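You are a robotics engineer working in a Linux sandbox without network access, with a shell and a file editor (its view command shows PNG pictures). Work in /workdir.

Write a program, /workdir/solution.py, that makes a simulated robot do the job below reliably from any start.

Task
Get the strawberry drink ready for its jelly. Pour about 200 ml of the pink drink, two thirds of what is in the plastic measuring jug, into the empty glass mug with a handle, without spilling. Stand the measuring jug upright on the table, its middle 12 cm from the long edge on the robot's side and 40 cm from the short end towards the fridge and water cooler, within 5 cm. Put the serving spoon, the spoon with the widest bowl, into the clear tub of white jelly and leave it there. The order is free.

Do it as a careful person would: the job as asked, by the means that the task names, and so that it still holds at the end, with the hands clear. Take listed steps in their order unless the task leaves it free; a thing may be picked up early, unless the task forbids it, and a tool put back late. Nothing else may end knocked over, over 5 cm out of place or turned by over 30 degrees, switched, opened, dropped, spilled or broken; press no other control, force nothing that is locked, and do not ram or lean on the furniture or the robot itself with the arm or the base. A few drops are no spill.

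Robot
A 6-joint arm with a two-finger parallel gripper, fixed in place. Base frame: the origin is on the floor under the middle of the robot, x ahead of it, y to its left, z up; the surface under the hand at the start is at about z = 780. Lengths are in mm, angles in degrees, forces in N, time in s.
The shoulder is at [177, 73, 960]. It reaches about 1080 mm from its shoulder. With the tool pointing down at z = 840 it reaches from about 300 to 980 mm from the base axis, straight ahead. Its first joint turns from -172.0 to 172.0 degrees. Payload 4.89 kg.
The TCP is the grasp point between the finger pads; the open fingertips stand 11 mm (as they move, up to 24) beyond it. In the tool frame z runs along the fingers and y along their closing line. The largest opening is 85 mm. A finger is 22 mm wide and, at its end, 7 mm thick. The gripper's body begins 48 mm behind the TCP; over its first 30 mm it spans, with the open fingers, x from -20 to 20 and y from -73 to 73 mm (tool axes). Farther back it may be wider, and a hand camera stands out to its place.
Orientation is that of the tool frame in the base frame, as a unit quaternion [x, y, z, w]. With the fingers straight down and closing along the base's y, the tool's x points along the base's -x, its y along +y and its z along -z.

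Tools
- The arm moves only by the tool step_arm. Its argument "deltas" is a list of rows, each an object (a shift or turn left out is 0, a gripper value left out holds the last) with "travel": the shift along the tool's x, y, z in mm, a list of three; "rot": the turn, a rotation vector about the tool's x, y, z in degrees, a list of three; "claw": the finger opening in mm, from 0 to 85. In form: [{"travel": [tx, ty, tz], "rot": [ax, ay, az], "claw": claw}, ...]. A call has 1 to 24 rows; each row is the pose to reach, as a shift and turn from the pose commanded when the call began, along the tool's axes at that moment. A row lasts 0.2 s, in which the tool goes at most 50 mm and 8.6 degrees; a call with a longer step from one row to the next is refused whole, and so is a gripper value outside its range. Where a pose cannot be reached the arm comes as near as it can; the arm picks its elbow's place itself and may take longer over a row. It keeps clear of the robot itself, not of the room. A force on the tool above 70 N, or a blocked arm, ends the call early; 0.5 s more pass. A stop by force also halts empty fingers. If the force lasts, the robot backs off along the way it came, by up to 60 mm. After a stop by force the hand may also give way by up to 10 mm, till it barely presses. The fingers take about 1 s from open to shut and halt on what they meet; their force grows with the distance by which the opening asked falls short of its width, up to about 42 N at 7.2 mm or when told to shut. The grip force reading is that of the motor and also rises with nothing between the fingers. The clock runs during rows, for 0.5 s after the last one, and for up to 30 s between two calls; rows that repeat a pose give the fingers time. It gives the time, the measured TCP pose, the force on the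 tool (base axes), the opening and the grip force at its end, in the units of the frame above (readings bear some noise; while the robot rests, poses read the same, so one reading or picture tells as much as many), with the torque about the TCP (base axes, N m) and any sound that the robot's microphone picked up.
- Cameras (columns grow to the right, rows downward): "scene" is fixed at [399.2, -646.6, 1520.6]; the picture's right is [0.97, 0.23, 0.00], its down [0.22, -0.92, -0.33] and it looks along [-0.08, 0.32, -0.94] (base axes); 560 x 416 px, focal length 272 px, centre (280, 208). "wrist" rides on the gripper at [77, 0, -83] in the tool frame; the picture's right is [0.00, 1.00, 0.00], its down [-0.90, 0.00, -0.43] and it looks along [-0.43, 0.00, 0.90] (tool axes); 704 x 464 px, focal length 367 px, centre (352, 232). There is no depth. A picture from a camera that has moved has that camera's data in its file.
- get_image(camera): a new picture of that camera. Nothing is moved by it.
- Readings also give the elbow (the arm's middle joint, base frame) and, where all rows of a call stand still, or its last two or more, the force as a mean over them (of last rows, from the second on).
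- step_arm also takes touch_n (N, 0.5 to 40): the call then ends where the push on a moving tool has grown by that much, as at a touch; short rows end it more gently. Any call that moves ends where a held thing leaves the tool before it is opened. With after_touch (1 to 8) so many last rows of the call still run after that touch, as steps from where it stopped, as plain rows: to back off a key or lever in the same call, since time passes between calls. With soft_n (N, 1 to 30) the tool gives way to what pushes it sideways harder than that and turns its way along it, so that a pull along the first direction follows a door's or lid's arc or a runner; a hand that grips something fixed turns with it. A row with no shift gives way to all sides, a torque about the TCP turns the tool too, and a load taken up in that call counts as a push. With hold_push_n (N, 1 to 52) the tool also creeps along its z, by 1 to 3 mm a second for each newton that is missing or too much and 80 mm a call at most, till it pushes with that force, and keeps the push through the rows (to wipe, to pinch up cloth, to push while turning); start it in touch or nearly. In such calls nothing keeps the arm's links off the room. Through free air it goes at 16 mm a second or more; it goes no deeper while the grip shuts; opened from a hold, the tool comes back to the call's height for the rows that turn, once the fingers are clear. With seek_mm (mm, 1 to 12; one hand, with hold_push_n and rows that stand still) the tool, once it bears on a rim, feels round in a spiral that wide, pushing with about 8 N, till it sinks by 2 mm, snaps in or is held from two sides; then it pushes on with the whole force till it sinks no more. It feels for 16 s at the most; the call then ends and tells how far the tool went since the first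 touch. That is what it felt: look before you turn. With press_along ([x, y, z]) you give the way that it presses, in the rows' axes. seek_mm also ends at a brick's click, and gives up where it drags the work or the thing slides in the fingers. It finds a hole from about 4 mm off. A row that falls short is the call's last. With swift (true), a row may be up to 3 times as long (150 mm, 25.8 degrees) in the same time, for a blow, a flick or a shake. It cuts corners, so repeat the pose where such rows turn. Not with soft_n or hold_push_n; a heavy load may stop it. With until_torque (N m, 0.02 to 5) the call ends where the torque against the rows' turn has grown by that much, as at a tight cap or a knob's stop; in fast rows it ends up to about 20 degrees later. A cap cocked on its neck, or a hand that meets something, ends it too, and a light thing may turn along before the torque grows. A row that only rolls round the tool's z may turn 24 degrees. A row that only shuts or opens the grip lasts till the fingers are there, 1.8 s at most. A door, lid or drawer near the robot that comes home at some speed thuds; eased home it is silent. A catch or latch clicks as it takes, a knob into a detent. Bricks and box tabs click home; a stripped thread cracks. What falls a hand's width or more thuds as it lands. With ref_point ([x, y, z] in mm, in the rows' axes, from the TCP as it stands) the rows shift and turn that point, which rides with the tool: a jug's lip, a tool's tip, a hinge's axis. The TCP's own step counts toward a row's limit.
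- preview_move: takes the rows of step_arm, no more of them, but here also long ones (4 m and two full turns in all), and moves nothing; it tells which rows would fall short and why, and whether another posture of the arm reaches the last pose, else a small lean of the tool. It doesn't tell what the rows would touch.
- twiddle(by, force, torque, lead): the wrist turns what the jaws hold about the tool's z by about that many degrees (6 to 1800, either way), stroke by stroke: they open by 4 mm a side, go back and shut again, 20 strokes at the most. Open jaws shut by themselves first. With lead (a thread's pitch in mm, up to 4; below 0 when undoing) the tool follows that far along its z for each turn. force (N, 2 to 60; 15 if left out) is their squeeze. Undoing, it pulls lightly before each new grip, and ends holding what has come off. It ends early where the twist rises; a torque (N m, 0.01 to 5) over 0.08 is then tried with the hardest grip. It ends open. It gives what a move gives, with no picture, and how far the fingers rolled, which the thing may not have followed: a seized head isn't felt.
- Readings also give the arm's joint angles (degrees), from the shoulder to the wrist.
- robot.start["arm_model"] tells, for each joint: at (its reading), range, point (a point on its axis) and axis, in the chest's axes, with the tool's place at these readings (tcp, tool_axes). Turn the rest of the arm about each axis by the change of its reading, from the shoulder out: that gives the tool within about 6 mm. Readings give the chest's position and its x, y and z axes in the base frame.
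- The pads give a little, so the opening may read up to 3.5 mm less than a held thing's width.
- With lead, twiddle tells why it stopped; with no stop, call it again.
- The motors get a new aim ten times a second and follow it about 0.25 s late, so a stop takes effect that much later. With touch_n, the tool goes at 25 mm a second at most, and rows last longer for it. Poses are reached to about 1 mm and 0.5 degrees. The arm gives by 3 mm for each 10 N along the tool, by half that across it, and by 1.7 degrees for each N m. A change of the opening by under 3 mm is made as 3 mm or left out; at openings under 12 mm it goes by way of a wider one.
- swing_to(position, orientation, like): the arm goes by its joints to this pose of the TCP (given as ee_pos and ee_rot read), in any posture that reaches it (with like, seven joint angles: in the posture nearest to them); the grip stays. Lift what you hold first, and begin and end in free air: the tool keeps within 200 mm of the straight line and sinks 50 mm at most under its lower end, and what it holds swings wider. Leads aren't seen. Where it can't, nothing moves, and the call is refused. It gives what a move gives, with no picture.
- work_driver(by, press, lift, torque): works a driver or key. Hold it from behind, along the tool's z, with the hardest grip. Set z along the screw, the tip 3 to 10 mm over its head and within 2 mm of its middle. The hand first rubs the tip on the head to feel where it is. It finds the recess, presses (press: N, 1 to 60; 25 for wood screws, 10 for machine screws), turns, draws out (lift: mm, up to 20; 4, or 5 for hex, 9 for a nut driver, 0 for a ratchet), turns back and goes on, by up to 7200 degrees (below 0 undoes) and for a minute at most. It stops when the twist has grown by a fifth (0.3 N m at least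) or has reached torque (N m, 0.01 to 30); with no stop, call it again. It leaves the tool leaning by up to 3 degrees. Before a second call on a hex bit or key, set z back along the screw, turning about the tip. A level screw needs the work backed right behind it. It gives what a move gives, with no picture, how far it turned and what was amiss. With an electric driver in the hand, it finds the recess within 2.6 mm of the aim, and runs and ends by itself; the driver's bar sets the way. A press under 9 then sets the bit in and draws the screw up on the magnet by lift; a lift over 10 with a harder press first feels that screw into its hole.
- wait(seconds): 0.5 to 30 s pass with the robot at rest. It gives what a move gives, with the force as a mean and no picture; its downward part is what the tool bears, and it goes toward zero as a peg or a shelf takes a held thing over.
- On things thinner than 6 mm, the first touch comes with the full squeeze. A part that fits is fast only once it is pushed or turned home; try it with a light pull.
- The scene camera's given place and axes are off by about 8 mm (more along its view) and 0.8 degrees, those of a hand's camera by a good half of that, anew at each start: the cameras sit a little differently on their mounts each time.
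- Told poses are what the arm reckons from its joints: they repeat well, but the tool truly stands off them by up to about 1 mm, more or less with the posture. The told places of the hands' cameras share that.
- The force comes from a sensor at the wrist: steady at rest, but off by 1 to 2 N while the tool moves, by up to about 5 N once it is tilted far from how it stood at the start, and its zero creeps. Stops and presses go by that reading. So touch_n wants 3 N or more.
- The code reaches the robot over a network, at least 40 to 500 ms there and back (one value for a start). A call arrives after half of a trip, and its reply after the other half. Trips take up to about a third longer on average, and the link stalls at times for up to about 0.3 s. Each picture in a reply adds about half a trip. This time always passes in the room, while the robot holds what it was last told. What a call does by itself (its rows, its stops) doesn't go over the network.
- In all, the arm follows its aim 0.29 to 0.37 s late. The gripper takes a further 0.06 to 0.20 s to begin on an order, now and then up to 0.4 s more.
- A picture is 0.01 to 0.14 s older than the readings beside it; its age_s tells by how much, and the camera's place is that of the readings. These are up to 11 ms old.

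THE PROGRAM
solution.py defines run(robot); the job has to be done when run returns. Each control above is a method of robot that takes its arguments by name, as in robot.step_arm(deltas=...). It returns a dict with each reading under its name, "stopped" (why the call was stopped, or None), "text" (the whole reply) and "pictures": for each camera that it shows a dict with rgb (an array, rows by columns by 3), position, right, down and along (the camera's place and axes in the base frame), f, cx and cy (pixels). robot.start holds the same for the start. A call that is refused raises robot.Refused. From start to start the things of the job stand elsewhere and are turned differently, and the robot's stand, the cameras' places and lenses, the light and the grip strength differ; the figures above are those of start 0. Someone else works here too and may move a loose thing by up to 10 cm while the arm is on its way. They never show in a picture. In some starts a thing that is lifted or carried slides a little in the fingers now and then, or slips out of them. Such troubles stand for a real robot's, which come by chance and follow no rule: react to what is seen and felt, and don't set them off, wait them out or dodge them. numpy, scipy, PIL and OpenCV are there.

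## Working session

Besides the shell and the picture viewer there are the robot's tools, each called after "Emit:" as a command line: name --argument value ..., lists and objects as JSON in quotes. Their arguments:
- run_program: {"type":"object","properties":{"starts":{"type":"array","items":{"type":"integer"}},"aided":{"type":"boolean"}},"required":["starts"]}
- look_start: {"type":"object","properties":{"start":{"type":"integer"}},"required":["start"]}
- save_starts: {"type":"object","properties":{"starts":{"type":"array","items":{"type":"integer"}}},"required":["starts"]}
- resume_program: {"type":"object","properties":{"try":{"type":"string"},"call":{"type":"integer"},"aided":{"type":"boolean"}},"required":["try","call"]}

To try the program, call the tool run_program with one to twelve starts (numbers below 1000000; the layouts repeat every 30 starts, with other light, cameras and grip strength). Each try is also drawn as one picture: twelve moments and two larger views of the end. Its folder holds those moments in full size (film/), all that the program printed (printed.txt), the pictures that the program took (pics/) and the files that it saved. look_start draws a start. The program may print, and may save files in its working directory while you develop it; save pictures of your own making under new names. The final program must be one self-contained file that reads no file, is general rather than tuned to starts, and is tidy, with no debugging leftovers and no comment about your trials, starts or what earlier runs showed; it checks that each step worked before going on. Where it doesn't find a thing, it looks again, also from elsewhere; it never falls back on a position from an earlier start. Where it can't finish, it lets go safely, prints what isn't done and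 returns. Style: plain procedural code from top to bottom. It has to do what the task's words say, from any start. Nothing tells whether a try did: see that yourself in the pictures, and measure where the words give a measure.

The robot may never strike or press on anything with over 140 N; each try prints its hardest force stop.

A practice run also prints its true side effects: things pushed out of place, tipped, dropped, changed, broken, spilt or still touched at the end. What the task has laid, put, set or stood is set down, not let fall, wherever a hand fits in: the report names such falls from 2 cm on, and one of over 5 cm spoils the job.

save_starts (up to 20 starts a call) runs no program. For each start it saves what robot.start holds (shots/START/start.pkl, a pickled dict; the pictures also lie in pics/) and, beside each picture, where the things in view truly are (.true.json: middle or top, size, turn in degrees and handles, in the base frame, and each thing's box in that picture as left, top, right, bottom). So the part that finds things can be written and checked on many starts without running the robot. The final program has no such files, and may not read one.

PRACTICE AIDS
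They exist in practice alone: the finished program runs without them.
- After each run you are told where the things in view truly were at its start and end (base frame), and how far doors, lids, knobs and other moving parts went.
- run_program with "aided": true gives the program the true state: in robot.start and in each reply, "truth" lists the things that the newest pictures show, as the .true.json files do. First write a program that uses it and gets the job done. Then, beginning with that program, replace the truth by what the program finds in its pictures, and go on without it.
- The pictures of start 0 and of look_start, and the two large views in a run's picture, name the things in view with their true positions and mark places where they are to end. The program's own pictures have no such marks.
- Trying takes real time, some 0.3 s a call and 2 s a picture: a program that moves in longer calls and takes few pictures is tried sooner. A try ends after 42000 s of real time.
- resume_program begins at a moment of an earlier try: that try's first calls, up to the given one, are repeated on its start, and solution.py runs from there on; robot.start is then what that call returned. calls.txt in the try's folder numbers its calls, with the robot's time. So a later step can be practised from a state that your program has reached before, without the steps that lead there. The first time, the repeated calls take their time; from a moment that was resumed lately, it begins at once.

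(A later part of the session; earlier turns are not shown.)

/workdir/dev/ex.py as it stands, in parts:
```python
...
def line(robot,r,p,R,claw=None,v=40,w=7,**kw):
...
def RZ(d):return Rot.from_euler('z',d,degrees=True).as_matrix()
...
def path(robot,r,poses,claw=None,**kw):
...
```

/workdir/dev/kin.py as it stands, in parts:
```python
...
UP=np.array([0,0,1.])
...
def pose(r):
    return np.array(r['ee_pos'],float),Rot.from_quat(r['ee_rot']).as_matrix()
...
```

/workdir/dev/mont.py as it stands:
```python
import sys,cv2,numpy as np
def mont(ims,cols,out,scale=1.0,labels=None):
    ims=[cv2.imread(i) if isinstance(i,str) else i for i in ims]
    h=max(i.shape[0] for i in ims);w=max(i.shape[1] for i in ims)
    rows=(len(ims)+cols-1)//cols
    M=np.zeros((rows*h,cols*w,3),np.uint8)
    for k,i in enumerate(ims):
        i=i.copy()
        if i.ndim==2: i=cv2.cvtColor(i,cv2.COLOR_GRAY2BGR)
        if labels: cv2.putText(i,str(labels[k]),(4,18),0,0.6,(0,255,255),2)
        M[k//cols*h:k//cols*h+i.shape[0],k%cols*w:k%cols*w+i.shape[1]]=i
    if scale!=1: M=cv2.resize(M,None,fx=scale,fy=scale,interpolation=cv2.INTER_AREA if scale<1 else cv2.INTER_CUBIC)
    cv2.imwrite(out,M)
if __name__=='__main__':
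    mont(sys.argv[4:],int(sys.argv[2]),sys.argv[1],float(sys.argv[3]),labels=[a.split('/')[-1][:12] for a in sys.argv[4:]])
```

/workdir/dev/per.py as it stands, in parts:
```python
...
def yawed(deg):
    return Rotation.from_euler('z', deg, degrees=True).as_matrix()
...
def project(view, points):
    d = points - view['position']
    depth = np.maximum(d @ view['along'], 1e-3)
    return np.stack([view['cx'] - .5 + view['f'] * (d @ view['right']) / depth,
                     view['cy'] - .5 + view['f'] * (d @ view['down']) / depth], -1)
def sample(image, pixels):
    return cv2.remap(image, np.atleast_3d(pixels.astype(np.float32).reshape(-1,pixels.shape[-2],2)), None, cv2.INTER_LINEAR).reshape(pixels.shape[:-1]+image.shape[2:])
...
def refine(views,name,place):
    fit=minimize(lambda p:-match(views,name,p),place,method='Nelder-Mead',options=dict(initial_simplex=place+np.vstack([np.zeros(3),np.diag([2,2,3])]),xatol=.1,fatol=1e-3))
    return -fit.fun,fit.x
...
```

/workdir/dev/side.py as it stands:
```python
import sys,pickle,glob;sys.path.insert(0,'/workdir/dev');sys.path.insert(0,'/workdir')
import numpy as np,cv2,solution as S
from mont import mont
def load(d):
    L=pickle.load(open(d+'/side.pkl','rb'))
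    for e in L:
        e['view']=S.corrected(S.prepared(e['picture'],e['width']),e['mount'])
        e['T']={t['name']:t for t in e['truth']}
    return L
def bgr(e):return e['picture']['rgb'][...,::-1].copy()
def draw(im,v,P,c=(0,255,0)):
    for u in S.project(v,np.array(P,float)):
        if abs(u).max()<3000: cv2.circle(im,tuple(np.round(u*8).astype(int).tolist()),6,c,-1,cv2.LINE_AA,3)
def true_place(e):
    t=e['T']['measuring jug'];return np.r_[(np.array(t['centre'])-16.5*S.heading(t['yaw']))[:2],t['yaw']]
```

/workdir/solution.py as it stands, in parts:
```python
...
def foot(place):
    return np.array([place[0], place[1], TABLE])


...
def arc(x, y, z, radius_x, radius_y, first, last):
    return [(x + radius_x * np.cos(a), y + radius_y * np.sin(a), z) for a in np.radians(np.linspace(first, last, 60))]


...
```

View /workdir/view/a.png

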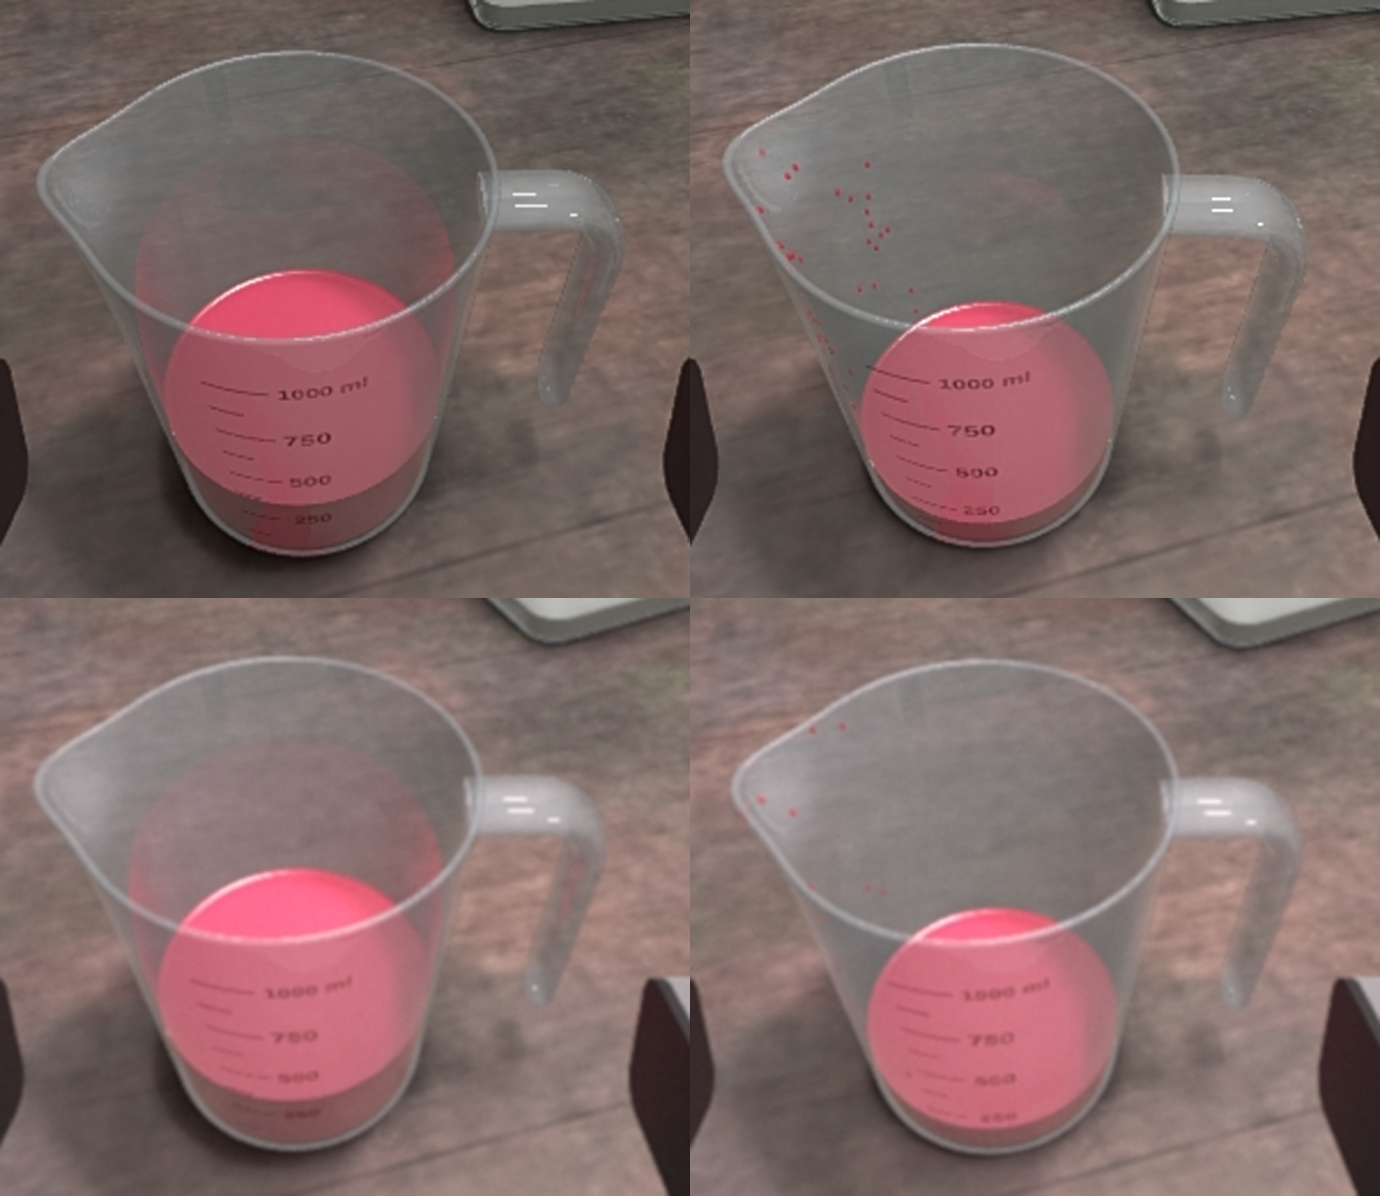

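```bash
cd /workdir && python3 - <<'E'
import sys;sys.path.insert(0,'dev')
from side import *
def ring(place,z,r,a0,a1):return S.foot(place)+np.array(S.arc(0,0,z,r,r,a0,a1))@S.yawed(place[2]).T
vol=lambda h:np.pi*((49.6+.055*h)**3-(49.6+.055*3)**3)/3/.055/1000
for d in sorted(glob.glob('runs/030_*')):
    L=load(d)
    for k in (0,-1):
        e=L[k];v=e['view']
        for nm,place in (('est',S.refine([v],'jug',e['jug'])[1]),('true',true_place(e))):
            H=np.arange(4,70,.25);out=[]
            for a0,a1 in ((30,150),(-150,-30),(0,360)):
                sc=[]
                for h in H:
                    r=49.6+.055*h
                    i,o=(S.sample(v['light'],S.project(v,ring(place,h,r+dr,a0,a1))) for dr in (-1.2,1.2))
                    sc.append(((i-o)@[1,-.3,0]).mean())
                h=H[np.argmax(sc)];out.append(f'{h:5.1f} {vol(h):4.0f} ({max(sc):.2f})')
            print(d[-7:],k,nm.ljust(4),place.round(1),*out,sep=' | ')
E
```

```text
_start0 | 0 | est  | [ 703.2 -249.1 -150.6] |  42.2  319 (0.24) |   4.0    8 (0.25) |  42.8  323 (0.17)
_start0 | 0 | true | [ 703.3 -249.8 -150. ] |  41.8  315 (0.25) |  45.5  346 (0.23) |  42.0  317 (0.19)
_start0 | -1 | est  | [ 703.6 -249.6 -150. ] |  20.2  137 (0.22) |   4.0    8 (0.23) |  20.8  141 (0.16)
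_start0 | -1 | true | [ 703.3 -249.8 -150. ] |  20.2  137 (0.23) |  26.0  184 (0.23) |  20.5  139 (0.17)
_start1 | 0 | est  | [ 733.2 -144.2  208.6] |  42.0  317 (0.26) |   4.0    8 (0.31) |  42.5  321 (0.17)
_start1 | 0 | true | [ 736.3 -144.8 -150. ] |  39.2  293 (0.18) |  42.0  317 (0.19) |  40.0  300 (0.13)
_start1 | -1 | est  | [ 732.  -144.4  203.3] |  15.8  101 (0.21) |  22.2  153 (0.24) |  15.8  101 (0.15)
_start1 | -1 | true | [ 735.1 -145.3 -156. ] |  12.8   77 (0.15) |  15.0   95 (0.17) |  13.0   79 (0.12)
start15 | 0 | est  | [ 667.5 -215.1 -150.3] |  42.5  321 (0.22) |  45.8  349 (0.22) |  43.0  325 (0.17)
start15 | 0 | true | [ 667.3 -215.8 -150. ] |  42.2  319 (0.23) |  45.0  342 (0.23) |  42.5  321 (0.18)
start15 | -1 | est  | [ 666.  -217.6 -150.4] |  20.0  135 (0.23) |  24.0  167 (0.22) |  20.5  139 (0.18)
start15 | -1 | true | [ 666.4 -218.  -151. ] |  19.5  131 (0.23) |  22.5  155 (0.22) |  19.5  131 (0.18)
_start2 | 0 | est  | [ 704.5 -181.7 -150.8] |  42.2  319 (0.30) |  45.5  346 (0.27) |  42.5  321 (0.22)
_start2 | 0 | true | [ 704.3 -179.8 -150. ] |  43.8  332 (0.28) |   4.0    8 (0.42) |   4.0    8 (0.17)
_start2 | -1 | est  | [ 706.2 -183.  -156.2] |  17.2  113 (0.27) |  21.2  145 (0.26) |  17.5  115 (0.22)
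_start2 | -1 | true | [ 705. -182. -155.] |  19.0  127 (0.28) |   4.0    8 (0.33) |  19.0  127 (0.20)
```

```bash
cd /workdir && cp solution.py dev/solution_v3.py; for s in 0 1 2; do grep -n "get_image" runs/030_start$s/calls.txt | cut -d: -f2 | awk '{printf "%s(%s) ", $1,$2}'; echo; done; cat > solution.py <<'E'
import sys
sys.path.insert(0,'/workdir/dev')
from ex import *
def run(robot):
    r=robot.start;p,R=pose(r)
    p=p+UP*60+R[:,2]*120
    r=line(robot,r,p,R,v=25)
    for a in (60,100,140):
        r=line(robot,r,p,R@RZ(-a),w=3)
    robot.wait(seconds=6)
    print(r['joint angles'],np.degrees(np.arccos(pose(r)[1][2,0])))
E
```

```text
2(4.0) 4(6.9) 6(10.4) 8(13.3) 10(16.8) 12(19.6) 14(23.1) 16(30.4) 18(34.1) 20(37.8) 22(41.5) 25(46.9) 38(67.2) 40(70.9) 42(73.7) 44(77.4) 48(86.2) 51(91.0) 53(92.5) 56(96.1) 58(98.2) 61(103.2) 65(112.8) 68(120.5) 70(123.5) 73(131.1) 82(149.6) 87(159.0) 89(162.7) 91(166.1) 
2(5.0) 4(8.6) 6(11.6) 8(15.2) 10(18.1) 12(21.7) 14(24.7) 16(32.0) 18(35.8) 20(39.5) 22(43.3) 25(46.3) 38(69.7) 40(73.4) 42(76.1) 44(79.9) 48(89.1) 51(93.5) 53(95.0) 56(98.6) 58(100.7) 61(107.3) 65(117.0) 68(124.8) 70(128.0) 73(135.7) 82(153.8) 87(164.4) 89(168.2) 91(170.8) 93(174.6) 96(180.4) 109(202.8) 111(206.5) 113(209.6) 
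2(5.6) 4(10.2) 6(14.1) 8(18.5) 10(22.4) 12(26.8) 14(30.7) 16(39.9) 18(44.5) 20(50.0) 22(54.9) 25(61.4) 39(93.1) 41(97.7) 43(102.0) 45(106.8) 49(117.6) 52(123.3) 54(125.8) 57(130.6) 59(133.7) 62(141.6) 66(153.0) 69(162.1) 71(166.2) 74(175.2) 83(197.9) 88(210.4) 90(215.1) 92(219.7) 
```

Emit:
resume_program --try "runs/030_start0" --call 73

```text
start 0: the program ran to its end; ended at 152 s after 5 calls; force stops 0; side effects: measuring jug tipped; spilled 115 ml or g; measuring jug is still touched; something was spilt; picture: runs/031_start0/film.png
truly, at the start (base frame, mm): measuring jug middle [700.0, -307.0, 852.0], turned -163.0 degrees; glass mug middle [525.0, -467.0, 846.0], turned 59.0 degrees; table front strip top [442.0, -513.0, 780.0], turned -135.0 degrees; serving spoon middle [170.0, -806.0, 791.0], turned 74.0 degrees; clear plastic tub middle [666.0, -644.0, 812.0], turned 43.0 degrees
truly, at the end (base frame, mm): measuring jug middle [517.0, -601.0, 1103.0], turned 27.0 degrees; glass mug middle [525.0, -467.0, 846.0], turned 59.0 degrees; table front strip top [442.0, -513.0, 780.0], turned -135.0 degrees; serving spoon middle [170.0, -806.0, 791.0], turned 74.0 degrees; clear plastic tub middle [666.0, -644.0, 812.0], turned 43.0 degrees; coconut jelly middle [667.0, -645.0, 790.0]; artificial flower bunch middle [496.0, -839.0, 877.0], turned -135.0 degrees; woven flower basket middle [511.0, -843.0, 826.0], turned -135.0 degrees
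[-54.1, 21.4, 0.0, 87.2, 18.2, -97.6, -139.9] 139.84856278269524
```

Emit:
resume_program --try "runs/030_start1" --call 73

```text
start 1: the program ran to its end; ended at 156 s after 5 calls; force stops 0; side effects: measuring jug tipped; spilled 101 ml or g; measuring jug is still touched; something was spilt; picture: runs/032_start1/film.png
truly, at the start (base frame, mm): measuring jug middle [684.0, -205.0, 852.0], turned 123.0 degrees; glass mug middle [510.0, -283.0, 846.0], turned -34.0 degrees; table front strip top [442.0, -442.0, 780.0], turned -135.0 degrees; serving spoon middle [301.0, -564.0, 791.0], turned 112.0 degrees; clear plastic tub middle [624.0, -552.0, 812.0], turned -74.0 degrees
truly, at the end (base frame, mm): measuring jug middle [520.0, -370.0, 1103.0], turned 40.0 degrees; glass mug middle [510.0, -283.0, 846.0], turned -34.0 degrees; table front strip top [442.0, -442.0, 780.0], turned -135.0 degrees; serving spoon middle [301.0, -564.0, 791.0], turned 112.0 degrees; clear plastic tub middle [624.0, -552.0, 812.0], turned -74.0 degrees; coconut jelly middle [623.0, -552.0, 790.0]
[-42.2, 0.0, 0.0, 113.2, 22.8, -94.3, -139.8] 139.82562121031052
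```

Emit:
resume_program --try "runs/030_start2" --call 62

```text
start 2: the program ran to its end; ended at 165 s after 5 calls; force stops 0; side effects: measuring jug tipped; spilled 300 ml or g; measuring jug is still touched; something was spilt; picture: runs/033_start2/film.png
truly, at the start (base frame, mm): measuring jug middle [719.0, -114.0, 852.0], turned 51.0 degrees; glass mug middle [410.0, -359.0, 846.0], turned 44.0 degrees; table front strip top [442.0, -442.0, 780.0], turned -135.0 degrees; serving spoon middle [440.0, -608.0, 791.0], turned 55.0 degrees; clear plastic tub middle [715.0, -612.0, 812.0], turned 38.0 degrees
truly, at the end (base frame, mm): measuring jug middle [424.0, -313.0, 1102.0], turned 26.0 degrees; glass mug middle [410.0, -359.0, 846.0], turned 44.0 degrees; table front strip top [442.0, -442.0, 780.0], turned -135.0 degrees; serving spoon middle [440.0, -608.0, 791.0], turned 55.0 degrees; clear plastic tub middle [715.0, -612.0, 812.0], turned 38.0 degrees
[-34.2, -7.1, 0.0, 119.9, 22.5, -118.7, -139.8] 139.90716532768533
```

```bash
cd /workdir && cp dev/solution_v3.py solution.py; python3 - <<'E'
import sys;sys.path.insert(0,'dev')
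from side import *
def ring(place,z,r,a0,a1):return S.foot(place)+np.array(S.arc(0,0,z,r,r,a0,a1))@S.yawed(place[2]).T
ims=[]
for d,h in (('0',20.2),('1',15.8),('2',17.2),('15',20)):
    L=load('runs/030_start'+d);e=L[-1];v=e['view'];place=S.refine([v],'jug',e['jug'])[1]
    im=cv2.resize(bgr(e),None,fx=4,fy=4,interpolation=cv2.INTER_CUBIC)
    v4=dict(v,f=v['f']*4,cx=v['cx']*4,cy=v['cy']*4)
    draw(im,v4,ring(place,h,49.6+.055*h,0,360));draw(im,v4,ring(place,144,58.8,-130,130),(255,0,0));draw(im,v4,ring(place,0,51.5,-170,-10),(0,255,255))
    c=S.project(v4,ring(place,h,0,0,1))[0].astype(int)
    ims.append(im[c[1]-300:c[1]+280,c[0]-330:c[0]+330])
mont(ims,2,'view/a.png',1)
E
```

```text
(no output)
```

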